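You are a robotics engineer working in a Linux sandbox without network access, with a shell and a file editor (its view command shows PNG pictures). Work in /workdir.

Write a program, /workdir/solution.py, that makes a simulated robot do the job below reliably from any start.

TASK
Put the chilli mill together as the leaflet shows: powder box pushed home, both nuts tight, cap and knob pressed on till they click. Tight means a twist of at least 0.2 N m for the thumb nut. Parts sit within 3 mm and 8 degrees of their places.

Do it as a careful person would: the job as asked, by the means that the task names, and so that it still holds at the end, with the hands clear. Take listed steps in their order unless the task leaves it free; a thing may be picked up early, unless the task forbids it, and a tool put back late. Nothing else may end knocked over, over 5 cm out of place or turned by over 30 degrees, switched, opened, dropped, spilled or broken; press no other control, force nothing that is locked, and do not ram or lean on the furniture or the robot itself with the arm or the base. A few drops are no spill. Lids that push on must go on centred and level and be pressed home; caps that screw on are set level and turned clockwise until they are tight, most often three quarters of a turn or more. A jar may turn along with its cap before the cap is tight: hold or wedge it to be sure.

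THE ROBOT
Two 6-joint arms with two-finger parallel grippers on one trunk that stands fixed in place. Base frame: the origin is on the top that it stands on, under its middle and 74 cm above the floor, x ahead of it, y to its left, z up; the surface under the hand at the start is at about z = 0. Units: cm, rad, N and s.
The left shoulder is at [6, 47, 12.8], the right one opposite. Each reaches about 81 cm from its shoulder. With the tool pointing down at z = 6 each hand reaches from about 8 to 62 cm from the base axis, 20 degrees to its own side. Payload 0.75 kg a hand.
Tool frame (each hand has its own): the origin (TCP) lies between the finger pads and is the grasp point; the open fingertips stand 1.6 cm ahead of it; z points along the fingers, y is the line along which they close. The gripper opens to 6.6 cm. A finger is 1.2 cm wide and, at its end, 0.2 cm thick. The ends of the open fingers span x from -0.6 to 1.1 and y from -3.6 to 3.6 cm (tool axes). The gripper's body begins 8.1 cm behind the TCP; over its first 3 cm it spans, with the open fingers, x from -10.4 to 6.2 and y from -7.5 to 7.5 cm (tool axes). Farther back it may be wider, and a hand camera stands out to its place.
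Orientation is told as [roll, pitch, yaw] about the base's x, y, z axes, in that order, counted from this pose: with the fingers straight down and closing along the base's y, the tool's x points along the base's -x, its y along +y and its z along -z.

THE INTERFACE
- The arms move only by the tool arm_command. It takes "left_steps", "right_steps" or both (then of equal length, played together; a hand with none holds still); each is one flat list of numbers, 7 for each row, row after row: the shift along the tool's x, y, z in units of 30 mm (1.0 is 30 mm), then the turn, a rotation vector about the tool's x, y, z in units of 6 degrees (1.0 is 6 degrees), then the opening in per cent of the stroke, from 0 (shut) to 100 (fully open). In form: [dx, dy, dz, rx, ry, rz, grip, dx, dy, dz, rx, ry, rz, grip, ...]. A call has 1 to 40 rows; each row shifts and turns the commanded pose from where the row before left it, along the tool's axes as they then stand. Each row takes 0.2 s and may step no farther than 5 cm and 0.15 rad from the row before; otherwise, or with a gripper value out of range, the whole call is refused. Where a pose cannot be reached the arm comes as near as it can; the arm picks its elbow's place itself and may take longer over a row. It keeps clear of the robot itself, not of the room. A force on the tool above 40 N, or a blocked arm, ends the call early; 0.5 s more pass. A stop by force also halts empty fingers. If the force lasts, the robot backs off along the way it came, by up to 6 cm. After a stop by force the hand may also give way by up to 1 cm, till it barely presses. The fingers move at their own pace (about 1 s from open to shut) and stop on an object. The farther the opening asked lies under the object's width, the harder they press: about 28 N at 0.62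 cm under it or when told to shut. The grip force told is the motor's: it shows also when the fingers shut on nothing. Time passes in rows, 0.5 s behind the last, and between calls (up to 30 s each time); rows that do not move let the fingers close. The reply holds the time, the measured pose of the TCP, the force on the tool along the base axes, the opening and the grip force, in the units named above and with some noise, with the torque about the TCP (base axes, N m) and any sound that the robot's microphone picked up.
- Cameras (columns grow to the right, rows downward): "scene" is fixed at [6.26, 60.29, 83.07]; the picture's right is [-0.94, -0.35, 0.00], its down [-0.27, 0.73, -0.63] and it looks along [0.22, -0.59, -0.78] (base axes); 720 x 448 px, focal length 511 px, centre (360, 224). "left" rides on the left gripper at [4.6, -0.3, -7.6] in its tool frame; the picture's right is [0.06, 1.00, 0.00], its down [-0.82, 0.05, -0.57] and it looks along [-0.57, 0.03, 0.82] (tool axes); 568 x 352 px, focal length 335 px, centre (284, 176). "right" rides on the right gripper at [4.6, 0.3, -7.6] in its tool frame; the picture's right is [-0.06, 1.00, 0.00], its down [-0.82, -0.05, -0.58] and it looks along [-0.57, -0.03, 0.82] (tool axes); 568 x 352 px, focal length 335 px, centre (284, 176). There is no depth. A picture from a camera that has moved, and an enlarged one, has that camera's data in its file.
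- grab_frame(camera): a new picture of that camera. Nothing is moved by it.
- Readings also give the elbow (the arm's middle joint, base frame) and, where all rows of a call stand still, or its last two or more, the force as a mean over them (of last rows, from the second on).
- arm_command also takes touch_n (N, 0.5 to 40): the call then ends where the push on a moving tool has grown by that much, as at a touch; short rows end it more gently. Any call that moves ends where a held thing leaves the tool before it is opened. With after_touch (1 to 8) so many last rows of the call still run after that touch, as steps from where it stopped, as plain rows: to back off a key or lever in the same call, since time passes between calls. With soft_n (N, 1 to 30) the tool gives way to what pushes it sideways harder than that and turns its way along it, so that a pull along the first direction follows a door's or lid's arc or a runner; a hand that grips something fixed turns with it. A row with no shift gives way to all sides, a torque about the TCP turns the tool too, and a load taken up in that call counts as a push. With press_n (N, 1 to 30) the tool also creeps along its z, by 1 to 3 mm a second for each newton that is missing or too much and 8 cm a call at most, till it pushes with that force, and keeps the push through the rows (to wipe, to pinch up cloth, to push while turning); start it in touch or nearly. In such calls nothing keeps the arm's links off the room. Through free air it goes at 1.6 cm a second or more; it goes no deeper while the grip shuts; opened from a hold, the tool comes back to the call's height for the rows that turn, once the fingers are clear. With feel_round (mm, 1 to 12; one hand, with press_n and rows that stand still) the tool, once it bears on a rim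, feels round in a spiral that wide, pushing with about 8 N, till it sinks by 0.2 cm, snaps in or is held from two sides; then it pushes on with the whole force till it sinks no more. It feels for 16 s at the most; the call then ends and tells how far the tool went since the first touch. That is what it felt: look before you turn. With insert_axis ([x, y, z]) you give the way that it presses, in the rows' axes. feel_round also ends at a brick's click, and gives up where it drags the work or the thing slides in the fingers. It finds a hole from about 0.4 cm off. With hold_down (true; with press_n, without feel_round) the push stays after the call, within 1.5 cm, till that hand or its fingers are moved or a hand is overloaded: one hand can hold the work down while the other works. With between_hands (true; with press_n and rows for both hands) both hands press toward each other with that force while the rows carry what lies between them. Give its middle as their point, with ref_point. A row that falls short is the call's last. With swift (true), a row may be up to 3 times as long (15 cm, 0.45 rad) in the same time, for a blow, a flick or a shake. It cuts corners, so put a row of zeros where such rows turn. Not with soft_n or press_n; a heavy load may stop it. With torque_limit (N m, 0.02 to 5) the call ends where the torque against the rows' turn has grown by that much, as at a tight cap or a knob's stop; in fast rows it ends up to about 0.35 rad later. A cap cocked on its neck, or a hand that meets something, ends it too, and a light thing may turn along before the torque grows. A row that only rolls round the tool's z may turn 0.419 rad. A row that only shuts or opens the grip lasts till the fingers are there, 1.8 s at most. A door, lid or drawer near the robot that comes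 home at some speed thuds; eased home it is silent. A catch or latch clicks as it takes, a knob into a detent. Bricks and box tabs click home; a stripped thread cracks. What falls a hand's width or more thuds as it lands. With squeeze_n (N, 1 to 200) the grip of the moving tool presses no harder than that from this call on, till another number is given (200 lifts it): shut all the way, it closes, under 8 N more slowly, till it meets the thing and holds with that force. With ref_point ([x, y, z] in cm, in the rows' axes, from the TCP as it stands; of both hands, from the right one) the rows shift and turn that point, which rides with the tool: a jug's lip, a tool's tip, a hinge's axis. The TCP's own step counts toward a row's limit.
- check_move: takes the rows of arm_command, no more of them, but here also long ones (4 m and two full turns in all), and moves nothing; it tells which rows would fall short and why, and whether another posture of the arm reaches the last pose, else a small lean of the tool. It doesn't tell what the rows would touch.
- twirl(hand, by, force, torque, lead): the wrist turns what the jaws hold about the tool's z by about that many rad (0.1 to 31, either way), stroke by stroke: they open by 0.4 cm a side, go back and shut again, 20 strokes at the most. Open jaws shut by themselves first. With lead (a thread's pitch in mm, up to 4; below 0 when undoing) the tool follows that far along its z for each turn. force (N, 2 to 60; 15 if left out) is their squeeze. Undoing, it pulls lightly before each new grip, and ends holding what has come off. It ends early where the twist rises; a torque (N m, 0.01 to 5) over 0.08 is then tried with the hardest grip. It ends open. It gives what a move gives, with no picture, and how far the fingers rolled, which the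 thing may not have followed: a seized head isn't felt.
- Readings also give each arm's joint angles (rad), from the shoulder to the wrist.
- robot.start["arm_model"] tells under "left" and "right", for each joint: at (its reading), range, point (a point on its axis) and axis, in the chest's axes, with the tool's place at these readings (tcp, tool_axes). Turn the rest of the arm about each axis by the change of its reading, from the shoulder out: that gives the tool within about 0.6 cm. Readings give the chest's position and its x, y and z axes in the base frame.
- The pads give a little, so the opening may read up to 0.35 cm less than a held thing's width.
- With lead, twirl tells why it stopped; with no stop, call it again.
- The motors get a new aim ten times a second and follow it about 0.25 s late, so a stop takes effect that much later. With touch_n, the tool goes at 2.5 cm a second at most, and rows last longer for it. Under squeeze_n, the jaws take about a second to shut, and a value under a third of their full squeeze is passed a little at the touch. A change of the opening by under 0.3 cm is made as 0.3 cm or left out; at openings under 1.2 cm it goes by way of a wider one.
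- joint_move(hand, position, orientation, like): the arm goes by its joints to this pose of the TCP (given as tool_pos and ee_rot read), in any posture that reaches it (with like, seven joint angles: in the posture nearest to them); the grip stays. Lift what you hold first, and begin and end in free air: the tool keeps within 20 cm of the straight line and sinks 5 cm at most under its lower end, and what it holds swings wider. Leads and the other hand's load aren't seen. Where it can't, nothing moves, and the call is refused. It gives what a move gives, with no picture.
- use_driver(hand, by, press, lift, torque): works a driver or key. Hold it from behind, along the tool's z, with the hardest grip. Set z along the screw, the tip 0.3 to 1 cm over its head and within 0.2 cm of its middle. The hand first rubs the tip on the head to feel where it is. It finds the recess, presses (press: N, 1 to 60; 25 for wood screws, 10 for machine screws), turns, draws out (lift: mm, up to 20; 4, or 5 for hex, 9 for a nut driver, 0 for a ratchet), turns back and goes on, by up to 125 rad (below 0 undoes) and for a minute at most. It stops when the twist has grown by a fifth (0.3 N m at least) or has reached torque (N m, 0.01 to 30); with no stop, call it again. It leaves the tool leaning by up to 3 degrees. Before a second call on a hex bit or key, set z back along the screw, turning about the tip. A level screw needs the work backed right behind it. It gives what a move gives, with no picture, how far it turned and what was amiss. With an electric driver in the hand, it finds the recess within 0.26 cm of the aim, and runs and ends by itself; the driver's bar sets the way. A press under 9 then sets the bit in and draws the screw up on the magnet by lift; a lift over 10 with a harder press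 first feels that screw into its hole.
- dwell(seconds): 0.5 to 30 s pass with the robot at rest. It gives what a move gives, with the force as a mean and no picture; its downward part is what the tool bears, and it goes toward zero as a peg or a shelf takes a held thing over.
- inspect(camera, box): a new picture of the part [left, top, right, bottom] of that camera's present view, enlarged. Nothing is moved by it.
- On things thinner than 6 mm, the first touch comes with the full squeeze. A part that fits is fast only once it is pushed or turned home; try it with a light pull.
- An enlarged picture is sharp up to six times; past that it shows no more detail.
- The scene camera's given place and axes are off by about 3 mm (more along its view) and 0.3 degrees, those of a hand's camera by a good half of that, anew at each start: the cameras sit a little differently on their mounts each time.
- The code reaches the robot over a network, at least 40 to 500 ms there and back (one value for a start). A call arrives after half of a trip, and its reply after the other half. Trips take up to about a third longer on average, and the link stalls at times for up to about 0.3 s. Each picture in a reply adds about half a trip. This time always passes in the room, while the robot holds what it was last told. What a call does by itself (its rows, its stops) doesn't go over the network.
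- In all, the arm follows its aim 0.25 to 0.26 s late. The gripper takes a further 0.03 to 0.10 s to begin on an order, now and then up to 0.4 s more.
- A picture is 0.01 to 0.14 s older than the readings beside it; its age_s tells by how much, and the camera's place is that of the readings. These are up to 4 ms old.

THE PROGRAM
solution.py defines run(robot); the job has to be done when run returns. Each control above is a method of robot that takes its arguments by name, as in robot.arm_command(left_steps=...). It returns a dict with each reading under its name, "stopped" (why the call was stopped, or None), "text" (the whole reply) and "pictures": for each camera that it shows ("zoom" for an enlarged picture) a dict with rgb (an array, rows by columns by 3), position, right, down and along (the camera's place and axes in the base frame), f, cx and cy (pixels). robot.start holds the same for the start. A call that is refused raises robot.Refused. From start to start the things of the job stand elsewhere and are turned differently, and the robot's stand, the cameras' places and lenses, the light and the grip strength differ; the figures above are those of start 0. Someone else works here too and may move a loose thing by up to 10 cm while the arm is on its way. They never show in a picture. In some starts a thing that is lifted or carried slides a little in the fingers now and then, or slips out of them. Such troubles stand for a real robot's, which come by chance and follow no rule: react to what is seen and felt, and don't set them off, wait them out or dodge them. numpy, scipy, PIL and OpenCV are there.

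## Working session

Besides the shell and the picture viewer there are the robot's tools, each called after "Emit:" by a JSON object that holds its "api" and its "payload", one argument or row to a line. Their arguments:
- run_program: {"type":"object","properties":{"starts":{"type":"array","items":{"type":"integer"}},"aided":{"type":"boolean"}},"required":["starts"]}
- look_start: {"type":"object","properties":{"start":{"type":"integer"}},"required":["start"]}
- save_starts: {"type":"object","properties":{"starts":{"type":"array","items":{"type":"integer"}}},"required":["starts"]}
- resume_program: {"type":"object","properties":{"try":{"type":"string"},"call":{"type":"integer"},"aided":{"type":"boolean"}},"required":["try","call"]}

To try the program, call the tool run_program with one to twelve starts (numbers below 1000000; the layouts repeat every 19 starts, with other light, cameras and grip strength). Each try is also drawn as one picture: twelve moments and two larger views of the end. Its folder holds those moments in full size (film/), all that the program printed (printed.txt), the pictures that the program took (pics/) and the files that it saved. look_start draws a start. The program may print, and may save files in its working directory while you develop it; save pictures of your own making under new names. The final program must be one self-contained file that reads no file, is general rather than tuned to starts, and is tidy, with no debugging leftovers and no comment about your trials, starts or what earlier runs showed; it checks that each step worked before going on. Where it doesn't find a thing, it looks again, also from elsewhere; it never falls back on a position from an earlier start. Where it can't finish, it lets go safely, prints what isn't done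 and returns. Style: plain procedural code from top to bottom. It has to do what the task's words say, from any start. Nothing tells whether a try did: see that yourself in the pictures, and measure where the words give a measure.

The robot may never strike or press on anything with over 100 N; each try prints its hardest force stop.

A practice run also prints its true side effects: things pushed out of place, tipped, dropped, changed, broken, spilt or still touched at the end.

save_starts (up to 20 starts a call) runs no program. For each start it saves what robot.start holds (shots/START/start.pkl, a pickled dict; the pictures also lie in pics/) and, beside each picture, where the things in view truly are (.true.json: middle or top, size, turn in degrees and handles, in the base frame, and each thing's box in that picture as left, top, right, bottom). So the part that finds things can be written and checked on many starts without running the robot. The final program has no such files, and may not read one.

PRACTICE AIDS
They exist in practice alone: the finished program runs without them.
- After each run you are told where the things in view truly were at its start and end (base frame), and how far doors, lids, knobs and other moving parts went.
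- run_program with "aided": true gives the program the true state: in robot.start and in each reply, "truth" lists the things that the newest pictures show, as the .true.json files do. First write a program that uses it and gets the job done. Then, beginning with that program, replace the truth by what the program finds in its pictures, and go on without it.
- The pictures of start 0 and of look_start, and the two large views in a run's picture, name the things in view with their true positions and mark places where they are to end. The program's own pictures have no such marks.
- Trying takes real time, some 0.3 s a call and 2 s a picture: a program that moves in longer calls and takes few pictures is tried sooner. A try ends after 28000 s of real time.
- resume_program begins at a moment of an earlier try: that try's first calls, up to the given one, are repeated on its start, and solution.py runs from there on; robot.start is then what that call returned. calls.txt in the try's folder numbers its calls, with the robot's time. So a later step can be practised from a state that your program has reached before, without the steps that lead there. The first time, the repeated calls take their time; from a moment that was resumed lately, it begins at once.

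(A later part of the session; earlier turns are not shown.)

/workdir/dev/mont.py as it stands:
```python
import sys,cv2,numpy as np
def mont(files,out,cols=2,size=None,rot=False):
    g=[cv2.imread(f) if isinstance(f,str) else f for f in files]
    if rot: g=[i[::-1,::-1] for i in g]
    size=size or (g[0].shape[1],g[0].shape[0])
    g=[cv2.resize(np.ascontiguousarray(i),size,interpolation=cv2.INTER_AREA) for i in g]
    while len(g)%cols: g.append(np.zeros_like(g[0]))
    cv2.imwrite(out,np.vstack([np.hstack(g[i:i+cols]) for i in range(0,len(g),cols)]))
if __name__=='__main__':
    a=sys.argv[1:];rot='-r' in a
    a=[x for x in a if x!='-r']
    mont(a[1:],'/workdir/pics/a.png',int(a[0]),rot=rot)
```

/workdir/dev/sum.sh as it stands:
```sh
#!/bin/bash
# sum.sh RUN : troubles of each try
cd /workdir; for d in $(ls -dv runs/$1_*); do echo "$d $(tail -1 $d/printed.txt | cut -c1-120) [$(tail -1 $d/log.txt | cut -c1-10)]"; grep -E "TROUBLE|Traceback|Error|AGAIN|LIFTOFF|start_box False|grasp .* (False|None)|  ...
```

Emit:
{"api": "run_program", "payload": {
  "starts": [100,113,156,159,124],
  "aided": true
}}

```text
start 100: the program ran to its end; ended at 1265 s after 814 calls; force stops 0; side effects: none; picture: runs/063_start100/film.png
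truly, at the start (base frame, cm): chilli mill middle [28.2, 2.1, 7.9], turned 156.0 degrees; powder box middle [24.5, 23.3, 2.4], turned -92.0 degrees; burr spindle middle [38.5, 20.3, 7.5], turned -92.0 degrees; ring burr middle [24.1, 35.4, 1.5], turned -92.0 degrees; brass hopper middle [36.5, 33.4, 2.8], turned -92.0 degrees; red bridge bar middle [40.0, -21.0, 1.6], turned -90.0 degrees; white spacer middle [24.0, -29.0, 1.4], turned -90.0 degrees; black crank middle [40.8, -36.9, 2.3], turned -86.0 degrees; thumb nut middle [24.0, -16.0, 1.1], turned -90.0 degrees; thumb nut middle [24.0, -22.5, 1.1], turned -90.0 degrees; domed cap middle [24.0, -35.0, 1.4], turned -90.0 degrees; wooden crank knob middle [33.5, -34.0, 2.2], turned -90.0 degrees; crank tray middle [31.5, -26.0, 0.7], turned -90.0 degrees; burr tray middle [30.9, 30.6, 1.2], turned -92.0 degrees; leaflet middle [57.9, -1.3, 13.3], turned -89.0 degrees
truly, at the end (base frame, cm): chilli mill middle [19.2, -1.2, 7.9], turned 172.0 degrees; burr spindle middle [19.2, -1.3, 12.8], turned -10.0 degrees; ring burr middle [19.3, -1.3, 8.8], turned -81.0 degrees; brass hopper middle [19.2, -1.3, 10.9], turned 126.0 degrees; red bridge bar middle [19.2, -1.3, 14.1], turned 172.0 degrees; white spacer middle [19.2, -1.3, 15.5], turned -142.0 degrees; black crank middle [18.6, -4.8, 17.7], turned -100.0 degrees; thumb nut middle [13.7, -0.5, 15.2], turned -124.0 degrees; thumb nut middle [24.8, -2.0, 15.2], turned 174.0 degrees; domed cap middle [19.1, -1.4, 19.2], turned -119.0 degrees; wooden crank knob middle [18.0, -8.4, 18.6], turned -117.0 degrees; burr tray middle [30.9, 30.6, 1.2], turned -92.0 degrees; crank tray middle [31.5, -26.0, 0.7], turned -90.0 degrees; top lunch tin middle [15.5,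 -68.5, 2.3], turned -90.0 degrees
The mill is put together.

start 113: the program ran to its end; ended at 703 s after 537 calls; force stops 0; side effects: none; picture: runs/063_start113/film.png
truly, at the start (base frame, cm): chilli mill middle [25.5, 2.0, 7.9], turned 158.0 degrees; powder box middle [25.9, 23.3, 2.4], turned -88.0 degrees; burr spindle middle [40.0, 21.2, 7.5], turned -88.0 degrees; ring burr middle [24.6, 35.3, 1.5], turned -88.0 degrees; brass hopper middle [37.2, 34.1, 2.8], turned -88.0 degrees; red bridge bar middle [39.9, -22.4, 1.6], turned -89.0 degrees; white spacer middle [24.1, -30.8, 1.4], turned -89.0 degrees; black crank middle [40.0, -43.2, 2.8], turned -136.0 degrees; thumb nut middle [23.8, -17.8, 1.1], turned -89.0 degrees; thumb nut middle [24.0, -24.3, 1.1], turned -89.0 degrees; domed cap middle [24.3, -36.8, 1.4], turned -89.0 degrees; wooden crank knob middle [33.7, -35.6, 2.2], turned -89.0 degrees; crank tray middle [31.6, -27.6, 0.7], turned -89.0 degrees; leaflet middle [58.5, 0.1, 13.3], turned -89.0 degrees; burr tray middle [31.8, 31.0, 1.2], turned -88.0 degrees
truly, at the end (base frame, cm): chilli mill middle [19.7, -1.9, 7.9], turned 170.0 degrees; powder box middle [20.1, 0.2, 3.5], turned 170.0 degrees; burr spindle middle [19.7, -1.9, 12.8], turned -101.0 degrees; ring burr middle [19.7, -1.9, 8.8], turned -75.0 degrees; brass hopper middle [19.8, -1.8, 10.9], turned 129.0 degrees; red bridge bar middle [19.7, -1.9, 14.1], turned 170.0 degrees; white spacer middle [24.1, -30.8, 1.4], turned -89.0 degrees; black crank middle [40.0, -43.2, 2.8], turned -136.0 degrees; thumb nut middle [14.2, -0.9, 15.2], turned -20.0 degrees; thumb nut middle [25.2, -2.9, 15.2], turned -152.0 degrees; domed cap middle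 [24.3, -36.8, 1.4], turned -89.0 degrees; wooden crank knob middle [33.7, -35.6, 2.2], turned -89.0 degrees; burr tray middle [31.8, 31.0, 1.2], turned -88.0 degrees; crank tray middle [31.6, -27.6, 0.7], turned -89.0 degrees; top lunch tin middle [15.5, -68.5, 2.3], turned -90.0 degrees
Stopped: the second nut is not tight. Not done: second nut, spacer, crank, cap, knob.

start 156: the program ran to its end; ended at 1142 s after 839 calls; force stops 0; side effects: none; picture: runs/063_start156/film.png
truly, at the start (base frame, cm): chilli mill middle [36.8, -1.7, 7.9], turned -114.0 degrees; powder box middle [29.6, 19.5, 2.4], turned -88.0 degrees; burr spindle middle [43.8, 17.5, 7.5], turned -88.0 degrees; brass hopper middle [40.9, 30.4, 2.8], turned -88.0 degrees; red bridge bar middle [45.4, -24.8, 1.6], turned -92.0 degrees; white spacer middle [29.1, -32.2, 1.4], turned -92.0 degrees; black crank middle [46.7, -37.6, 2.3], turned -165.0 degrees; thumb nut middle [29.6, -19.2, 1.1], turned -92.0 degrees; thumb nut middle [29.3, -25.7, 1.1], turned -92.0 degrees; domed cap middle [28.9, -38.2, 1.4], turned -92.0 degrees; wooden crank knob middle [38.4, -37.5, 2.2], turned -92.0 degrees; crank tray middle [36.7, -29.4, 0.7], turned -92.0 degrees; burr tray middle [35.5, 27.2, 1.2], turned -88.0 degrees; leaflet middle [62.6, -3.0, 13.3], turned -90.0 degrees
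truly, at the end (base frame, cm): chilli mill middle [19.0, -0.6, 7.9], turned 165.0 degrees; powder box middle [19.5, 1.4, 3.5], turned 165.0 degrees; burr spindle middle [18.9, -0.7, 12.8], turned -14.0 degrees; ring burr middle [18.9, -0.6, 8.8], turned 120.0 degrees; brass hopper middle [18.9, -0.7, 10.9], turned 128.0 degrees; red bridge bar middle [18.9, -0.7, 14.1], turned 165.0 degrees; white spacer middle [18.9, -0.7, 15.5], turned -152.0 degrees; black crank middle [18.0, -4.1, 17.7], turned -104.0 degrees; thumb nut middle [13.5, 0.8, 15.2], turned 22.0 degrees; thumb nut middle [24.4, -2.1, 15.2], turned -157.0 degrees; domed cap middle [18.8, -0.8, 19.2], turned -129.0 degrees; wooden crank knob middle [17.2, -7.6, 18.6], turned -126.0 degrees; burr tray middle [35.5, 27.2, 1.2], turned -88.0 degrees; crank tray middle [36.7, -29.4, 0.7], turned -92.0 degrees
The mill is put together.

start 159: the program ran to its end; ended at 1198 s after 847 calls; force stops 2, the hardest at 46 N; side effects: none; picture: runs/063_start159/film.png
truly, at the start (base frame, cm): chilli mill middle [36.8, -6.8, 7.9], turned -92.0 degrees; powder box middle [31.2, 12.2, 2.4], turned -90.0 degrees; burr spindle middle [45.3, 9.9, 7.5], turned -90.0 degrees; ring burr middle [30.2, 24.2, 1.5], turned -90.0 degrees; brass hopper middle [42.7, 22.8, 2.8], turned -90.0 degrees; red bridge bar middle [45.0, -31.0, 1.6], turned -90.0 degrees; white spacer middle [29.0, -39.0, 1.4], turned -90.0 degrees; black crank middle [48.3, -46.5, 2.5], turned 1.0 degrees; thumb nut middle [29.0, -26.0, 1.1], turned -90.0 degrees; thumb nut middle [29.0, -32.5, 1.1], turned -90.0 degrees; domed cap middle [29.0, -45.0, 1.4], turned -90.0 degrees; wooden crank knob middle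 [38.5, -44.0, 2.2], turned -90.0 degrees; crank tray middle [36.5, -36.0, 0.7], turned -90.0 degrees; burr tray middle [37.2, 19.8, 1.2], turned -90.0 degrees; leaflet middle [63.4, -7.0, 13.3], turned -92.0 degrees
truly, at the end (base frame, cm): chilli mill middle [18.3, -1.9, 7.9], turned 171.0 degrees; powder box middle [18.5, 0.2, 3.5], turned 171.0 degrees; burr spindle middle [18.3, -2.0, 12.8], turned 171.0 degrees; ring burr middle [18.3, -1.9, 8.8], turned 125.0 degrees; brass hopper middle [18.3, -1.8, 10.9], turned 135.0 degrees; red bridge bar middle [18.3, -1.9, 14.1], turned 171.0 degrees; white spacer middle [18.3, -2.0, 15.5], turned -122.0 degrees; black crank middle [17.7, -5.5, 17.7], turned -99.0 degrees; thumb nut middle [12.7, -1.0, 15.2], turned 28.0 degrees; thumb nut middle [23.8, -2.8, 15.2], turned -150.0 degrees; domed cap middle [15.2, -34.3, 0.9], turned 180.0 degrees; wooden crank knob middle [38.5, -44.0, 2.2], turned -90.0 degrees; crank tray middle [36.5, -36.0, 0.7], turned -90.0 degrees; leaflet middle [65.3, -6.9, 13.3], turned -90.0 degrees; burr tray middle [37.2, 19.8, 1.2], turned -90.0 degrees
Stopped: the cap lies out of reach. Not done: cap, knob.

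start 124: the program ran to its end; ended at 578 s after 342 calls; force stops 0; side effects: none; picture: runs/063_start124/film.png
truly, at the start (base frame, cm): chilli mill middle [31.2, 9.6, 7.9], turned -27.0 degrees; powder box middle [24.2, 30.3, 2.4], turned -93.0 degrees; burr spindle middle [38.2, 26.9, 7.5], turned -93.0 degrees; ring burr middle [24.1, 42.3, 1.5], turned -93.0 degrees; brass hopper middle [36.5, 40.0, 2.8], turned -93.0 degrees; red bridge bar middle [40.0, -16.0, 1.6], turned -90.0 degrees; white spacer middle [24.0, -24.0, 1.4], turned -90.0 degrees; black crank middle [40.4, -34.4, 1.8], turned 171.0 degrees; thumb nut middle [24.0, -11.0, 1.1], turned -90.0 degrees; thumb nut middle [24.0, -17.5, 1.1], turned -90.0 degrees; domed cap middle [24.0, -30.0, 1.4], turned -90.0 degrees; wooden crank knob middle [33.5, -29.0, 2.2], turned -90.0 degrees; crank tray middle [31.5, -21.0, 0.7], turned -90.0 degrees; burr tray middle [30.8, 37.4, 1.2], turned -93.0 degrees; leaflet middle [58.6, 8.0, 13.3], turned -91.0 degrees
truly, at the end (base frame, cm): chilli mill middle [31.2, 9.6, 7.9], turned -27.0 degrees; powder box middle [24.2, 30.3, 2.4], turned -93.0 degrees; burr spindle middle [38.2, 26.9, 7.5], turned -93.0 degrees; ring burr middle [24.1, 42.3, 1.5], turned -93.0 degrees; brass hopper middle [36.5, 40.0, 2.8], turned -93.0 degrees; red bridge bar middle [40.0, -16.0, 1.6], turned -90.0 degrees; white spacer middle [24.0, -24.0, 1.4], turned -90.0 degrees; black crank middle [40.4, -34.4, 1.8], turned 171.0 degrees; thumb nut middle [24.0, -11.0, 1.1], turned -90.0 degrees; thumb nut middle [24.0, -17.5, 1.1], turned -90.0 degrees; domed cap middle [24.0, -30.0, 1.4], turned -90.0 degrees; wooden crank knob middle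 [33.5, -29.0, 2.2], turned -90.0 degrees; burr tray middle [30.8, 37.4, 1.2], turned -93.0 degrees; crank tray middle [31.5, -21.0, 0.7], turned -90.0 degrees
Stopped: the mill could not be brought within reach of both hands. Not done: box, spindle, ring, hopper, bar, first nut, second nut, spacer, crank, cap, knob.
```

```bash
cd /workdir && ls runs | tail -8 && dev/sum.sh 063 150 20
```

```text
059_start108
059_start111
059_start113
063_start100
063_start113
063_start124
063_start156
063_start159
runs/063_start100 The mill is put together. [ 812  1253]
 293   477   LIFTOFF
 807  1251   squeeze True REL [0.07 0.21] y69 t1 z[18.2, 20.2] REL [0.19 7.3 ] y71 t4 z[16.7, 20.5]
runs/063_start113 Stopped: the second nut is not tight. Not done: second nut, spacer, crank, cap, knob. [ 535   695]
 535   695 TROUBLE <run_path>.Trouble: the second nut is not tight
runs/063_start124 Stopped: the mill could not be brought within reach of both hands. Not done: box, spindle, ring, hopper, bar, first nut, [ 341   575]
  97   165 TROUBLE <run_path>.Trouble: the mill could not be brought within reach of both hands
 164   282 TROUBLE <run_path>.Trouble: the mill could not be brought within reach of both hands
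 247   420 TROUBLE <run_path>.Trouble: the mill could not be brought within reach of both hands
 341   575 TROUBLE <run_path>.Trouble: the mill could not be brought within reach of both hands
runs/063_start156 The mill is put together. [ 837  1131]
 183   262   LIFTOFF
 212   289   AGAIN
 218   301   LIFTOFF
 832  1129   squeeze True REL [0.14 0.24] y66 t1 z[18.2, 20.2] REL [-0.07  7.23] y69 t3 z[16.8, 20.5]
runs/063_start159 Stopped: the cap lies out of reach. Not done: cap, knob. [ 846  1193]
 188   268   LIFTOFF
 679   936    ! {} ['heard: thud', 'stopped in row 19 (right hand): the held thing left the tool
 679   942 TROUBLE <run_path>.Trouble: the right arm was stopped on its way: stopped in row 19 (right hand): the held thing left the tool; the command
 717   998   grasp cap 1.8 False shut 2.24 short 0.01
 724  1008 TROUBLE <run_path>.Trouble: the cap lies out of reach
 763  1064   grasp cap 1.8 False shut 2.24 short -0.18
 772  1076   grasp cap 1.8 None shut 0.00 short 0.00
 787  1098   grasp cap 1.8 False shut 0.00 short 5.05
 794  1109   grasp cap 1.8 None shut 0.00 short 0.00
 806  1125    ! {} ['stopped in row 1 (right hand): force passed its limit at 46 N (the readings are from after the stop); cp is no'] 'stopped in row 
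 810  1132   grasp cap 1.8 False shut 0.00 short 2.77
 818  1142    ! {} ['stopped in row 18 (right hand): force passed its limit at 40 N (the readings are from after the stop); cp is n'] 'stopped in row 
 818  1147 TROUBLE <run_path>.Trouble: the right arm was stopped on its way: stopped in row 18 (right hand): the force on the tool passed its limit at
 827  1161   grasp cap 1.8 None shut 0.00 short 0.00
 834  1173   grasp cap 1.8 None shut 0.00 short 0.00
 841  1185   grasp cap 1.8 None shut 0.00 short 0.00
 846  1193 TROUBLE <run_path>.Trouble: the cap lies out of reach
```

```bash
cd /workdir && cut -c1-170 runs/063_start124/log.txt | head -70
```

```text
   6     8   mill l 0.51 72 s8.8 [  0.9  -10.     0.38] (33.94 -3.07 -0.31 y2.6 t0.6) ([31.2, 9.6, 7.9], -27.0)
   8    13   mill l 0.21 37 s14.1 [0.14 0.99 0.37] None ([31.2, 9.6, 7.9], -27.0)
  10    17   mill l 0.21 19 s5.1 [-0.77  1.02  0.28] None ([31.2, 9.6, 7.9], -27.0)
  14    25   mill r 0.70 99 s0.8 [-0.02 -0.01  0.11] (32.36 9.10 0.00 y-29.7 t0.2) ([31.2, 9.6, 7.9], -27.0)
  16    30   mill r 0.83 173 s2.0 [-0.58  0.51  0.11] (31.90 9.13 0.01 y-28.2 t0.1) ([31.2, 9.6, 7.9], -27.0)
  18    33   mill r 0.68 151 s1.4 [-0.2   0.05  0.01] (31.87 9.05 -0.00 y-28.3 t0.1) ([31.2, 9.6, 7.9], -27.0)
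  22    40   mill l 0.58 53 s8.7 [-1.76  5.37  0.96] (30.25 13.96 0.08 y-26.9 t0.1) ([31.2, 9.6, 7.9], -27.0)
  24    43   mill l 0.53 91 s6.4 [0.8  1.82 0.12] (30.76 15.22 0.07 y-26.0 t0.2) ([31.2, 9.6, 7.9], -27.0)
  26    46   mill l 0.46 101 s3.3 [-0.1  -0.68  0.62] None ([31.2, 9.6, 7.9], -27.0)
  28    51   mill l 0.43 87 s1.6 [-1.01 -1.17  0.21] (29.96 14.39 0.09 y-26.2 t0.1) ([31.2, 9.6, 7.9], -27.0)
  30    53   mill l 0.31 41 s2.0 [-0.3  -0.59 -0.31] None ([31.2, 9.6, 7.9], -27.0)
  32    57   mill l 0.53 92 s1.4 [ 1.    1.24 -0.02] (30.68 15.46 -0.02 y-25.7 t0.0) ([31.2, 9.6, 7.9], -27.0)
  34    60   mill l 0.40 87 s1.8 [ 0.1  -1.02  0.31] None ([31.2, 9.6, 7.9], -27.0)
  36    65   mill l 0.44 87 s1.4 [-1.   -1.24 -0.  ] (29.87 14.38 -0.01 y-26.1 t0.1) ([31.2, 9.6, 7.9], -27.0)
  38    67   mill l 0.35 45 s2.2 [-0.3  -0.68 -0.29] None ([31.2, 9.6, 7.9], -27.0)
  40    72   mill l 0.50 89 s1.5 [ 0.91  1.24 -0.03] (30.64 15.53 -0.03 y-25.1 t0.0) ([31.2, 9.6, 7.9], -27.0)
  42    74   mill l 0.39 84 s1.7 [ 0.12 -1.03  0.27] None ([31.2, 9.6, 7.9], -27.0)
  44    79   mill l 0.44 89 s1.5 [-0.91 -1.28  0.05] (29.85 14.38 0.03 y-26.0 t0.1) ([31.2, 9.6, 7.9], -27.0)
  46    82   mill l 0.43 59 s2.9 [-0.38 -0.27 -0.28] (29.65 14.29 -0.21 y-27.9 t0.4) ([31.2, 9.6, 7.9], -27.0)
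  48    84   mill l 0.50 73 s6.6 [-0.41 -0.39 -0.32] (29.39 14.03 -0.25 y-24.9 t0.3) ([31.2, 9.6, 7.9], -27.0)
  51    86    ! arm_command {'touch_n': 8} ["stopped in row 4 (left hand): force changed by as much as was asked; cp now lies on the row's line, as far alo"] "stopped in 
  57    96   mill l 0.43 83 s2.4 [-0.62  0.06 -0.05] (29.21 13.97 -0.01 y-26.0 t0.1) ([31.2, 9.6, 7.9], -27.0)
  59   100   mill l 0.35 67 s1.8 [1.19 1.49 0.03] None ([31.2, 9.6, 7.9], -27.0)
  61   105   mill l 0.46 102 s1.2 [0.63 0.46 0.12] (30.00 14.47 0.10 y-27.5 t0.2) ([31.2, 9.6, 7.9], -27.0)
  63   107   mill l 0.50 75 s3.2 [-0.22 -0.05 -0.11] (29.71 14.41 -0.09 y-26.0 t0.2) ([31.2, 9.6, 7.9], -27.0)
  65   109   mill l 0.44 72 s2.0 [-0.9  -0.18 -0.22] (29.46 14.06 -0.19 y-25.6 t0.2) ([31.2, 9.6, 7.9], -27.0)
  69   115    ! arm_command {'touch_n': 8} ["stopped in row 4 (left hand): force changed by as much as was asked; cp now lies on the row's line, as far alo"] "stopped in 
  75   125   mill l 0.57 97 s11.2 [2.01 1.56 0.11] (31.51 15.58 0.10 y-26.5 t0.2) ([31.2, 9.6, 7.9], -27.0)
  77   128   mill l 0.42 91 s2.0 [ 0.3  -1.11  0.26] None ([31.2, 9.6, 7.9], -27.0)
  79   132   mill l 0.39 66 s1.4 [-0.85 -0.78 -0.12] None ([31.2, 9.6, 7.9], -27.0)
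  81   136   mill l 0.55 69 s2.4 [-1.81 -1.35 -0.12] (29.79 14.34 -0.11 y-29.0 t0.1) ([31.2, 9.6, 7.9], -27.0)
  83   139   mill l 0.54 89 s10.6 [1.93 1.29 0.22] (31.59 15.56 0.20 y-26.5 t0.6) ([31.2, 9.6, 7.9], -27.0)
  85   141   mill l 0.42 92 s1.8 [ 0.26 -1.12  0.24] (32.39 15.00 0.15 y-25.8 t0.3) ([31.2, 9.6, 7.9], -27.0)
  87   146   mill l 0.45 61 s1.2 [-0.93 -0.7   0.  ] (28.89 15.15 0.00 y-27.6 t0.0) ([31.2, 9.6, 7.9], -27.0)
  89   150   mill l 0.50 75 s6.2 [ 0.92 -0.45 -0.12] (29.82 14.69 -0.11 y-25.8 t0.1) ([31.2, 9.6, 7.9], -27.0)
  91   152   mill l 0.30 34 s3.7 [ 0.07 -0.46  0.67] None ([31.2, 9.6, 7.9], -27.0)
  93   157   mill l 0.54 94 s8.1 [1.8  0.89 0.17] (31.53 15.55 0.16 y-26.4 t0.5) ([31.2, 9.6, 7.9], -27.0)
  95   160   mill l 0.42 89 s1.6 [ 0.28 -1.1   0.16] None ([31.2, 9.6, 7.9], -27.0)
  97   165   mill l 0.37 64 s1.6 [-0.8  -0.78 -0.16] None ([31.2, 9.6, 7.9], -27.0)
  97   165 TROUBLE <run_path>.Trouble: the mill could not be brought within reach of both hands
  99   169   mill l 0.54 68 s2.3 [-1.63 -1.2  -0.12] (29.84 14.38 -0.11 y-28.9 t0.2) ([31.2, 9.6, 7.9], -27.0)
 101   171   mill l 0.53 91 s10.0 [1.75 1.2  0.2 ] (31.52 15.56 0.19 y-26.6 t0.5) ([31.2, 9.6, 7.9], -27.0)
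 103   174   mill l 0.38 82 s1.6 [ 0.29 -1.09  0.17] None ([31.2, 9.6, 7.9], -27.0)
 105   179   mill l 0.38 66 s1.3 [-0.79 -0.76 -0.12] None ([31.2, 9.6, 7.9], -27.0)
 107   183   mill l 0.54 68 s2.2 [-1.59 -1.15 -0.12] (29.89 14.38 -0.11 y-28.9 t0.2) ([31.2, 9.6, 7.9], -27.0)
 109   185   mill l 0.56 94 s10.0 [1.73 1.24 0.21] (31.56 15.61 0.19 y-26.3 t0.5) ([31.2, 9.6, 7.9], -27.0)
 111   188   mill l 0.39 84 s1.5 [ 0.3  -1.03  0.11] None ([31.2, 9.6, 7.9], -27.0)
 113   193   mill l 0.44 85 s1.6 [-1.36 -0.98  0.01] (30.11 14.59 0.01 y-27.1 t0.0) ([31.2, 9.6, 7.9], -27.0)
 115   195   mill l 0.42 62 s3.0 [-0.12 -0.02 -0.1 ] (30.03 14.60 -0.09 y-25.8 t0.2) ([31.2, 9.6, 7.9], -27.0)
 117   197   mill l 0.41 67 s1.5 [-0.99 -0.19 -0.13] None ([31.2, 9.6, 7.9], -27.0)
 119   202   mill l 0.55 94 s1.7 [1.52 1.04 0.04] (31.57 15.61 0.04 y-26.4 t0.1) ([31.2, 9.6, 7.9], -27.0)
 121   205   mill l 0.37 80 s2.2 [0.95 0.32 0.31] None ([31.2, 9.6, 7.9], -27.0)
 123   210   mill l 0.37 65 s1.3 [-0.75 -0.78 -0.09] None ([31.2, 9.6, 7.9], -27.0)
 125   214   mill l 0.55 71 s2.4 [-1.7  -1.21 -0.13] (29.89 14.43 -0.13 y-28.9 t0.2) ([31.2, 9.6, 7.9], -27.0)
 127   216   mill l 0.52 88 s10.0 [1.75 1.16 0.19] (31.58 15.60 0.18 y-26.3 t0.5) ([31.2, 9.6, 7.9], -27.0)
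 129   219   mill l 0.35 75 s1.6 [ 0.82 -0.16  0.08] None ([31.2, 9.6, 7.9], -27.0)
 131   224   mill l 0.41 72 s1.7 [-0.85 -0.74 -0.18] None ([31.2, 9.6, 7.9], -27.0)
 133   228   mill l 0.54 68 s2.2 [-1.55 -1.1  -0.14] (29.95 14.46 -0.13 y-28.8 t0.2) ([31.2, 9.6, 7.9], -27.0)
 135   230   mill l 0.53 91 s9.8 [1.66 1.19 0.16] (31.55 15.65 0.16 y-26.2 t0.5) ([31.2, 9.6, 7.9], -27.0)
 137   233   mill l 0.42 89 s1.4 [ 0.28 -1.08  0.09] None ([31.2, 9.6, 7.9], -27.0)
 139   238   mill l 0.39 69 s1.5 [-0.83 -0.75 -0.14] None ([31.2, 9.6, 7.9], -27.0)
 141   242   mill l 0.56 71 s2.4 [-1.5  -1.16 -0.18] (29.99 14.46 -0.17 y-28.8 t0.3) ([31.2, 9.6, 7.9], -27.0)
 143   244   mill l 0.51 85 s9.5 [1.65 1.16 0.18] (31.57 15.64 0.17 y-26.3 t0.5) ([31.2, 9.6, 7.9], -27.0)
 145   247   mill l 0.42 91 s1.8 [ 0.19 -1.14  0.25] (32.42 14.83 0.19 y-25.4 t0.3) ([31.2, 9.6, 7.9], -27.0)
 147   252   mill l 0.44 65 s1.2 [-0.94 -0.68 -0.01] (29.01 15.26 -0.00 y-27.3 t0.0) ([31.2, 9.6, 7.9], -27.0)
 149   256   mill l 0.45 65 s1.0 [-0.5  -0.51 -0.1 ] (30.03 14.83 -0.09 y-24.9 t0.1) ([31.2, 9.6, 7.9], -27.0)
 151   260   mill l 0.43 71 s1.5 [-0.97 -0.21 -0.13] (29.77 14.32 -0.12 y-24.7 t0.2) ([31.2, 9.6, 7.9], -27.0)
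 154   264    ! arm_command {'touch_n': 8} ["stopped in row 4 (left hand): force changed by as much as was asked; cp now lies on the row's line, as far alo"] "stopped in 
 160   274   mill l 0.53 89 s10.7 [1.79 1.43 0.03] (31.61 15.75 0.03 y-25.9 t0.1) ([31.2, 9.6, 7.9], -27.0)
 162   277   mill l 0.44 94 s1.6 [ 0.2  -1.09  0.2 ] (32.37 14.89 0.17 y-25.1 t0.3) ([31.2, 9.6, 7.9], -27.0)
```

```bash
cd /workdir && cat dev/ov.py | head -30; cat dev/src.py; python3 dev/ov.py runs/063_start124 6 8 22 24; grep -n "nut" runs/063_start113/log.txt | cut -c1-260 | tail -22; grep -E "^ *(67[0-9]|68[0-9]|69[0-9]|7[0-9][0-9]|8[0-9][0-9]) " runs/063_start159/log.txt | cut -c1-210 | head -70
```

```text
import sys,glob,os
from mont import mont
# ov.py [run] n1 n2 ... : montage of overlays
a=sys.argv[1:];d=sorted(glob.glob('/workdir/runs/*'))[-1]
if a and '_' in a[0]: d='/workdir/runs/'+a.pop(0)
fs=[d+'/o%04d.jpg'%int(x) for x in a] if a else sorted(glob.glob(d+'/o*.jpg'))[-9:]
print([os.path.basename(f) for f in fs]);mont(fs,'/workdir/pics/a.png',3 if len(fs)>4 else 2,rot=True)
import glob,pickle,sys
for _f in sorted(glob.glob('/workdir/src/*.py')): exec(compile(open(_f).read(),_f,'exec'))
np.set_printoptions(precision=2,suppress=True,linewidth=200)
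np.seterr(all='ignore')
from mont import mont
def campose(p): return frame(p['position'],square_up(np.stack([p['right'],p['down'],p['along']],1)))
def overlay(view,items,k=1,gap=3):
    im=cv2.resize(np.ascontiguousarray(view['rgb'][...,::-1]),None,fx=k,fy=k,interpolation=cv2.INTER_CUBIC)
    cs,_=cv2.findContours(view['covered'],cv2.RETR_LIST,cv2.CHAIN_APPROX_SIMPLE);cv2.drawContours(im,[c*k for c in cs],-1,(255,100,0),1)
    for i,(sh,T) in enumerate(items):
        e=visible_edges(view,sh,T,[it for j,it in enumerate(items) if j!=i],gap=gap)
        for a in e['pixels']: im[int(a[1]*k),int(a[0]*k)]=[(0,255,0),(255,255,0),(255,0,255),(0,255,255)][i%4]
    return im
def lv(run,n):
    import glob
    d=sorted(glob.glob('/workdir/runs/%s*'%run),key=len)[0]
    k,p,T,held,fitted,M,w=pickle.load(open('%s/v%04d.pkl'%(d,n),'rb'))
    v=make_view(p,k['camera']);v.update(k,truth=T,held=held,fitted=fitted,mill=M,width=w);return v
def show(T):
    return '(%.2f %.2f %.2f y%.1f t%.1f)'%(*T[:3,3],np.degrees(yaw_of(T)),np.degrees(tilt_of(T)))
def refine(make,p0,vp,doubt,rounds=4,prior=.15):
    """fit shape parameters p (dict) over views [(view,pose,others)]"""
    p=dict(p0);keys=list(p);vp=[list(x) for x in vp]
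    for r in range(rounds):
        N=np.eye(len(keys))/prior**2;b=-N@np.array([p[k]-p0[k] for k in keys]);sh=make(p);shares=[]
        for x in vp:
            v,P=x[0],x[1];oth=x[2] if len(x)>2 else ()
            f=fit([v],sh,P,doubt,lambda v:oth);P=x[1]=f['pose'];shares.append(f['share'])
            e=visible_edges(v,sh,P,oth,gap=3);miss,cl=snap(v,e,5 if r<2 else 3)
            A=np.einsum('ni,nij->nj',e['normals'],pixel_motion(v,e['points'],P[:3,3]));B=[]
            near=carry(inverse(P),v['camera'][:3,3]);loc=carry(inverse(P),e['points'])
            from scipy.spatial import cKDTree
            def cloud(s): 
                q=[edges_of(so,near,.01) for so in s if so['weight']>0];return np.vstack([a for a,_ in q]),np.vstack([a for _,a in q])
            for k in keys:
                c,t=cloud(make({**p,k:p[k]+.02}));i=cKDTree(c).query(loc)[1];d=c[i]-loc;d-=t[i]*(d*t[i]).sum(1)[:,None]
                B.append(((project(v,carry(P,loc+d))-e['pixels'])*e['normals']).sum(1)/.02)
            B=np.array(B).T;w=e['weights']*cl/(1+(miss/(2.5 if r<2 else 1))**2)**2
            H=np.linalg.inv(A.T@(w[:,None]*A)+np.linalg.inv(doubt));AB=A.T@(w[:,None]*B)
            N+=B.T@(w[:,None]*B)-AB.T@H@AB;b+=B.T@(w*miss)-AB.T@H@(A.T@(w*miss))
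        d=np.linalg.solve(N,b)
        for k,x in zip(keys,d): p[k]+=x
    sd=np.sqrt(np.diag(np.linalg.inv(N)))
    print(' '.join('%s=%.3f(%.3f)'%(k,p[k],s) for k,s in zip(keys,sd)),np.array(shares))
    return p,vp
['o0006.jpg', 'o0008.jpg', 'o0022.jpg', 'o0024.jpg']
101: 410   527   meas first nut (-5.60 0.00 14.55 y135.0 t0.0) -> 0.86/77 (-5.64 -0.00 14.52 y135.0 t1.3) REL [-6.98 14.94] y102 t0 z[0.4, 1.8] [-5.61  0.03] y39 t0 z[14.5, 15.9] l0.75/360 r0.74/113
102: 410   527 == first nut REL [-6.98 14.94] y102 t0 z[0.4, 1.8] [-5.61  0.03] y39 t0 z[14.5, 15.9]
103: 410   527 SAVED first_nut
104: 412   531   grip second nut (23.15 -17.48 0.34 y-0.0 t0.0) [([23.8, -17.8, 1.1], -89.0, 0), ([25.3, -2.9, 15.2], -152.0, 0)] <23.16 -17.48 2.24 y90.0 t0.0> cost 0.1 crowd 0.0
105: 414   536     seen nut (23.36 -17.52 0.27 y-0.0 t0.1) 2.48 
106: 416   537     seen nut (23.37 -17.56 0.39 y-0.0 t0.2) 2.39 
107: 424   546   grasp second nut 2.6 True shut 2.48 short -0.05
108: 430   553   gauge second nut (5.69 -0.10 17.14 y-89.7 t0.5) -> 0.73/39 (5.57 -0.02 17.46 y-89.6 t0.8) 0.91/49 (5.54 -0.01 17.55 y-89.7 t2.1) REL [5.49 0.05] y-178 t1 z[17.4, 18.9] [-5.61  0.03] y39 t0 z[14.5, 15.9] l0.84/396 r0.93/99
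109: 435   557   gauge second nut (5.50 -0.03 16.46 y-89.9 t0.6) -> 0.89/47 (5.52 -0.01 16.46 y-89.9 t0.4) 0.85/45 (5.53 -0.01 16.44 y-89.8 t0.7) REL [5.49 0.05] y-179 t2 z[16.3, 17.8] [-5.61  0.03] y39 t0 z[14.5, 15.9] l0.80/376 r0.88/95
112: 446   569     seen nut (13.75 -0.80 15.15 y0.0 t0.3) 2.46 
113: 454   582     seen nut (13.70 -0.81 15.06 y0.0 t0.3) 2.41 
114: 462   595     seen nut (13.70 -0.82 14.96 y0.0 t0.3) 2.47 
115: 470   608     seen nut (13.72 -0.82 14.89 y-0.0 t0.3) 2.41 
116: 478   621     seen nut (13.74 -0.86 14.81 y-0.0 t0.3) 2.44 
117: 486   634     seen nut (13.69 -0.82 14.70 y-0.0 t0.4) 2.36 
118: 494   647     seen nut (13.69 -0.84 14.63 y0.0 t0.2) 2.42 
119: 502   660     seen nut (13.72 -0.82 14.54 y-0.0 t0.2) 2.38 
120: 510   669     seen nut (13.65 -0.72 14.49 y0.0 t0.0) 2.37 
121: 519   678     seen nut (13.63 -0.75 14.47 y-0.0 t0.1) 2.37 
122: 528   687     seen nut (13.62 -0.73 14.50 y0.0 t0.2) 2.39 
124: 535   695 TROUBLE <run_path>.Trouble: the second nut is not tight
125: 535   695 == second nut REL [ 5.59 -0.03] y170 t0 z[14.5, 15.9] [-5.59  0.03] y38 t0 z[14.5, 15.9]
 670   926     seen cap (29.81 -45.17 0.59 y-0.0 t0.1) 0.69 
 678   936   grasp cap 1.8 True shut 1.72 short 0.04
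 679   936    ! arm_command {} ['heard: thud', 'stopped in row 19 (right hand): the held thing left the tool; cp is now the measured one'] 'stopped in row 19 (right hand): the held thing left the too
 679   942 TROUBLE <run_path>.Trouble: the right arm was stopped on its way: stopped in row 19 (right hand): the held thing left the tool; the commanded pose is now the measured one
 684   949   spot cap None 0.0:0.01 ([15.4, -34.6, 0.9], 178.0, 87, [-0.3, 2.1], '@684')
 686   952   spot cap None  ([15.4, -34.6, 0.9], 178.0, 87, [-0.3, 2.1], '@686')
 688   955   spot cap None 0.0:0.11 ([15.4, -34.6, 0.9], 178.0, 87, [-0.3, 2.1], '@688')
 690   959   spot cap None 0.0:0.21 ([15.4, -34.6, 0.9], 178.0, 87, [-0.3, 2.1], '@690')
 692   962   spot cap None 0.0:0.21 ([15.4, -34.6, 0.9], 178.0, 87, [-0.3, 2.1], '@692')
 694   966   spot cap None 0.0:0.04 ([15.4, -34.6, 0.9], 178.0, 87, [-0.3, 2.1], '@694')
 696   970   spot cap None  ([15.4, -34.6, 0.9], 178.0, 87, [-0.3, 2.1], '@696')
 698   974   spot cap None  ([15.4, -34.6, 0.9], 178.0, 87, [-0.3, 2.1], '@698')
 700   978   spot cap (15.8 -34.6 0.4 roll 0.00 pitch 0.00 xyaw -0) 0.0:1.60 1.6:1.53 ([15.4, -34.6, 0.9], 178.0, 87, [-0.3, 2.1], '@700')
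 703   980   spot cap (15.5 -34.6 0.5 roll -0.00 pitch -0.00 xyaw -0) 0.0:1.55 1.6:1.47 ([15.4, -34.6, 0.9], 178.0, 87, [-0.3, 2.1], '@703')
 703   980   grip cap (15.51 -34.64 0.49 y-0.0 t0.1) ([15.4, -34.6, 0.9], 178.0, 87, [-0.3, 2.1], '@703') <15.65 -34.49 2.54 y45.0 t0.1> cost 0.0 crowd 0.0
 705   985     seen cap (15.53 -34.56 0.51 y-0.0 t0.1) 0.64 
 707   986     seen cap (15.26 -34.29 0.46 y-0.0 t0.1) 0.45 
 717   998   grasp cap 1.8 False shut 2.24 short 0.01
 719  1002   spot cap None 0.0:0.01 ([15.1, -34.4, 0.9], 180.0, 87, [-0.3, 2.1], '@719')
 721  1004   spot cap (59.9 -27.3 0.4 roll 0.00 pitch -0.00 xyaw 0) 0.0:0.70 ([15.1, -34.4, 0.9], 180.0, 87, [-0.3, 2.1], '@721')
 724  1008   spot cap (60.9 -27.1 1.3 roll 1.56 pitch -0.00 xyaw 179) 0.0:0.57 1.6:0.90 ([15.1, -34.4, 0.9], 180.0, 87, [-0.3, 2.1], '@724')
 724  1008   grip cap (60.87 -27.08 1.31 y179.5 t89.6) ([15.1, -34.4, 0.9], 180.0, 87, [-0.3, 2.1], '@724') <60.88 -25.60 2.16 y-90.5 t45.4> cost inf crowd 0.0
 724  1008   LAY cap (60.9 -27.1 1.3 roll 1.56 pitch -0.00 xyaw 179) inf inf inf inf inf inf inf
 724  1008 TROUBLE <run_path>.Trouble: the cap lies out of reach
 726  1011   spot cap None  ([15.1, -34.4, 0.9], 180.0, 87, [-0.3, 2.1], '@726')
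 728  1014   spot cap None  ([15.1, -34.4, 0.9], 180.0, 87, [-0.3, 2.1], '@728')
 730  1017   spot cap None  ([15.1, -34.4, 0.9], 180.0, 87, [-0.3, 2.1], '@730')
 732  1021   spot cap None  ([15.1, -34.4, 0.9], 180.0, 87, [-0.3, 2.1], '@732')
 734  1024   spot cap None 0.0:0.19 ([15.1, -34.4, 0.9], 180.0, 87, [-0.3, 2.1], '@734')
 736  1028   spot cap None  ([15.1, -34.4, 0.9], 180.0, 87, [-0.3, 2.1], '@736')
 738  1032   spot cap None  ([15.1, -34.4, 0.9], 180.0, 87, [-0.3, 2.1], '@738')
 740  1036   spot cap None 0.0:0.13 ([15.1, -34.4, 0.9], 180.0, 87, [-0.3, 2.1], '@740')
 742  1040   spot cap (15.5 -34.3 0.4 roll 0.00 pitch 0.00 xyaw -0) 0.0:1.51 1.6:1.63 ([15.1, -34.4, 0.9], 180.0, 87, [-0.3, 2.1], '@742')
 745  1042   spot cap (15.6 -34.4 0.3 roll -0.00 pitch 0.00 xyaw 0) 0.0:1.51 1.6:1.32 ([15.1, -34.4, 0.9], 180.0, 87, [-0.3, 2.1], '@745')
 745  1042   grip cap (15.58 -34.39 0.32 y0.0 t0.0) ([15.1, -34.4, 0.9], 180.0, 87, [-0.3, 2.1], '@745') <15.72 -34.25 2.37 y45.0 t0.0> cost 0.0 crowd 0.0
 747  1046     seen cap (15.36 -34.25 0.35 y0.0 t0.0) 0.77 
 749  1048     seen cap (15.53 -34.24 0.42 y0.0 t0.0) 0.44 
 763  1064   grasp cap 1.8 False shut 2.24 short -0.18
 765  1067   spot cap (57.1 -27.4 0.4 roll 0.00 pitch -0.00 xyaw 0) 0.0:0.49 ([15.2, -34.3, 0.9], 180.0, 87, [-0.3, 2.1], '@765')
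 768  1070   spot cap (54.4 -27.1 0.4 roll -0.00 pitch -0.00 xyaw -0) 0.0:0.90 1.6:1.00 ([15.2, -34.3, 0.9], 180.0, 87, [-0.3, 2.1], '@768')
 768  1070   grip cap (54.39 -27.07 0.40 y-0.0 t0.1) ([15.2, -34.3, 0.9], 180.0, 87, [-0.3, 2.1], '@768') <54.59 -27.07 2.45 y0.0 t0.1> cost 0.0 crowd 0.0
 770  1074     seen cap (55.36 -27.56 0.48 y0.0 t0.1) 0.68 
 772  1076     seen cap (55.48 -27.67 0.51 y0.0 t0.1) 0.03 NOT THERE
 772  1076   grasp cap 1.8 None shut 0.00 short 0.00
 774  1080   spot cap (56.8 -27.9 0.4 roll 0.00 pitch -0.00 xyaw 0) 0.0:1.08 ([15.2, -34.3, 0.9], 180.0, 87, [-0.3, 2.1], '@774')
 777  1084   spot cap (57.0 -27.9 0.4 roll -0.00 pitch -0.00 xyaw -0) 0.0:0.45 ([15.2, -34.3, 0.9], 180.0, 87, [-0.3, 2.1], '@777')
 777  1084   grip cap (56.98 -27.88 0.42 y-0.0 t0.1) ([15.2, -34.3, 0.9], 180.0, 87, [-0.3, 2.1], '@777') <57.18 -27.88 2.47 y0.0 t0.1> cost 0.7 crowd 0.0
 779  1088     seen cap (57.01 -27.96 0.41 y-0.0 t0.1) 0.65 
 781  1090     seen cap (57.51 -27.99 0.55 y0.0 t0.1) 0.56 
 787  1098   grasp cap 1.8 False shut 0.00 short 5.05
 789  1101   spot cap (56.8 -27.7 0.4 roll 0.00 pitch 0.00 xyaw -0) 0.0:0.94 ([15.2, -34.3, 0.9], 180.0, 87, [-0.3, 2.1], '@789')
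 792  1104   spot cap (57.0 -27.7 0.4 roll -0.00 pitch -0.00 xyaw -0) 0.0:0.83 1.6:0.91 ([15.2, -34.3, 0.9], 180.0, 87, [-0.3, 2.1], '@792')
 792  1104   grip cap (56.97 -27.73 0.42 y0.0 t0.1) ([15.2, -34.3, 0.9], 180.0, 87, [-0.3, 2.1], '@792') <57.11 -27.87 2.47 y-45.0 t0.1> cost 0.9 crowd 0.0
 794  1109     seen cap (56.74 -27.77 0.41 y-0.0 t0.1) 0.04 NOT THERE
 794  1109   grasp cap 1.8 None shut 0.00 short 0.00
 796  1114   spot cap (57.1 -27.7 0.2 roll 0.00 pitch 0.00 xyaw -0) 0.0:1.07 ([15.2, -34.3, 0.9], 180.0, 87, [-0.3, 2.1], '@796')
 799  1117   spot cap (57.0 -27.7 0.4 roll -0.00 pitch -0.00 xyaw -0) 0.0:0.74 ([15.2, -34.3, 0.9], 180.0, 87, [-0.3, 2.1], '@799')
 799  1117   grip cap (56.96 -27.73 0.42 y0.0 t0.1) ([15.2, -34.3, 0.9], 180.0, 87, [-0.3, 2.1], '@799') <57.10 -27.86 2.47 y-45.0 t0.1> cost 0.9 crowd 0.0
 801  1121     seen cap (56.77 -27.72 0.44 y0.0 t0.1) 0.51 
 803  1123     seen cap (56.86 -27.54 0.41 y0.0 t0.1) 0.37 
 806  1125    ! arm_command {} ['stopped in row 1 (right hand): force passed its limit at 46 N (the readings are from after the stop); cp is no'] 'stopped in row 1 (right hand): the force on the tool passed
 810  1132   grasp cap 1.8 False shut 0.00 short 2.77
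 812  1136   spot cap None 0.0:0.29 ([15.2, -34.3, 0.9], 180.0, 87, [-0.3, 2.1], '@812')
 814  1139   spot cap (56.8 -27.3 0.4 roll 0.00 pitch -0.00 xyaw -0) 0.0:1.04 ([15.2, -34.3, 0.9], 180.0, 87, [-0.3, 2.1], '@814')
 817  1142   spot cap (59.5 -27.3 0.4 roll -0.00 pitch 0.00 xyaw 0) 0.0:0.43 ([15.2, -34.3, 0.9], 180.0, 87, [-0.3, 2.1], '@817')
 817  1142   grip cap (59.45 -27.33 0.41 y0.0 t0.1) ([15.2, -34.3, 0.9], 180.0, 87, [-0.3, 2.1], '@817') <59.45 -27.12 2.46 y90.0 t0.1> cost 3.7 crowd 0.0
 818  1142    ! arm_command {} ['stopped in row 18 (right hand): force passed its limit at 40 N (the readings are from after the stop); cp is n'] 'stopped in row 18 (right hand): the force on the tool passe
 818  1147 TROUBLE <run_path>.Trouble: the right arm was stopped on its way: stopped in row 18 (right hand): the force on the tool passed its limit at 40 N (the readings are from after the stop); the commanded 
 820  1152   spot cap (56.8 -27.2 0.4 roll 0.00 pitch -0.00 xyaw 0) 0.0:0.84 ([15.2, -34.3, 0.9], 180.0, 87, [-0.3, 2.1], '@820')
 823  1155   spot cap (57.0 -27.3 0.4 roll -0.00 pitch -0.00 xyaw -0) 0.0:0.83 1.6:0.95 ([15.2, -34.3, 0.9], 180.0, 87, [-0.3, 2.1], '@823')[ WARN:0@0.011] global loadsave.cpp:275 findDecoder imread_('/workdir/runs/runs/063_start124/o0006.jpg'): can't open/read file: check file path/integrity
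[ WARN:0@0.011] global loadsave.cpp:275 findDecoder imread_('/workdir/runs/runs/063_start124/o0008.jpg'): can't open/read file: check file path/integrity
[ WARN:0@0.011] global loadsave.cpp:275 findDecoder imread_('/workdir/runs/runs/063_start124/o0022.jpg'): can't open/read file: check file path/integrity
[ WARN:0@0.011] global loadsave.cpp:275 findDecoder imread_('/workdir/runs/runs/063_start124/o0024.jpg'): can't open/read file: check file path/integrity
Traceback (most recent call last):
  File "/workdir/dev/ov.py", line 7, in <module>
    print([os.path.basename(f) for f in fs]);mont(fs,'/workdir/pics/a.png',3 if len(fs)>4 else 2,rot=True)
                                             ~~~~^^^^^^^^^^^^^^^^^^^^^^^^^^^^^^^^^^^^^^^^^^^^^^^^^^^^^^^^^
  File "/workdir/dev/mont.py", line 4, in mont
    if rot: g=[i[::-1,::-1] for i in g]
               ~^^^^^^^^^^^
TypeError: 'NoneType' object is not subscriptable
```

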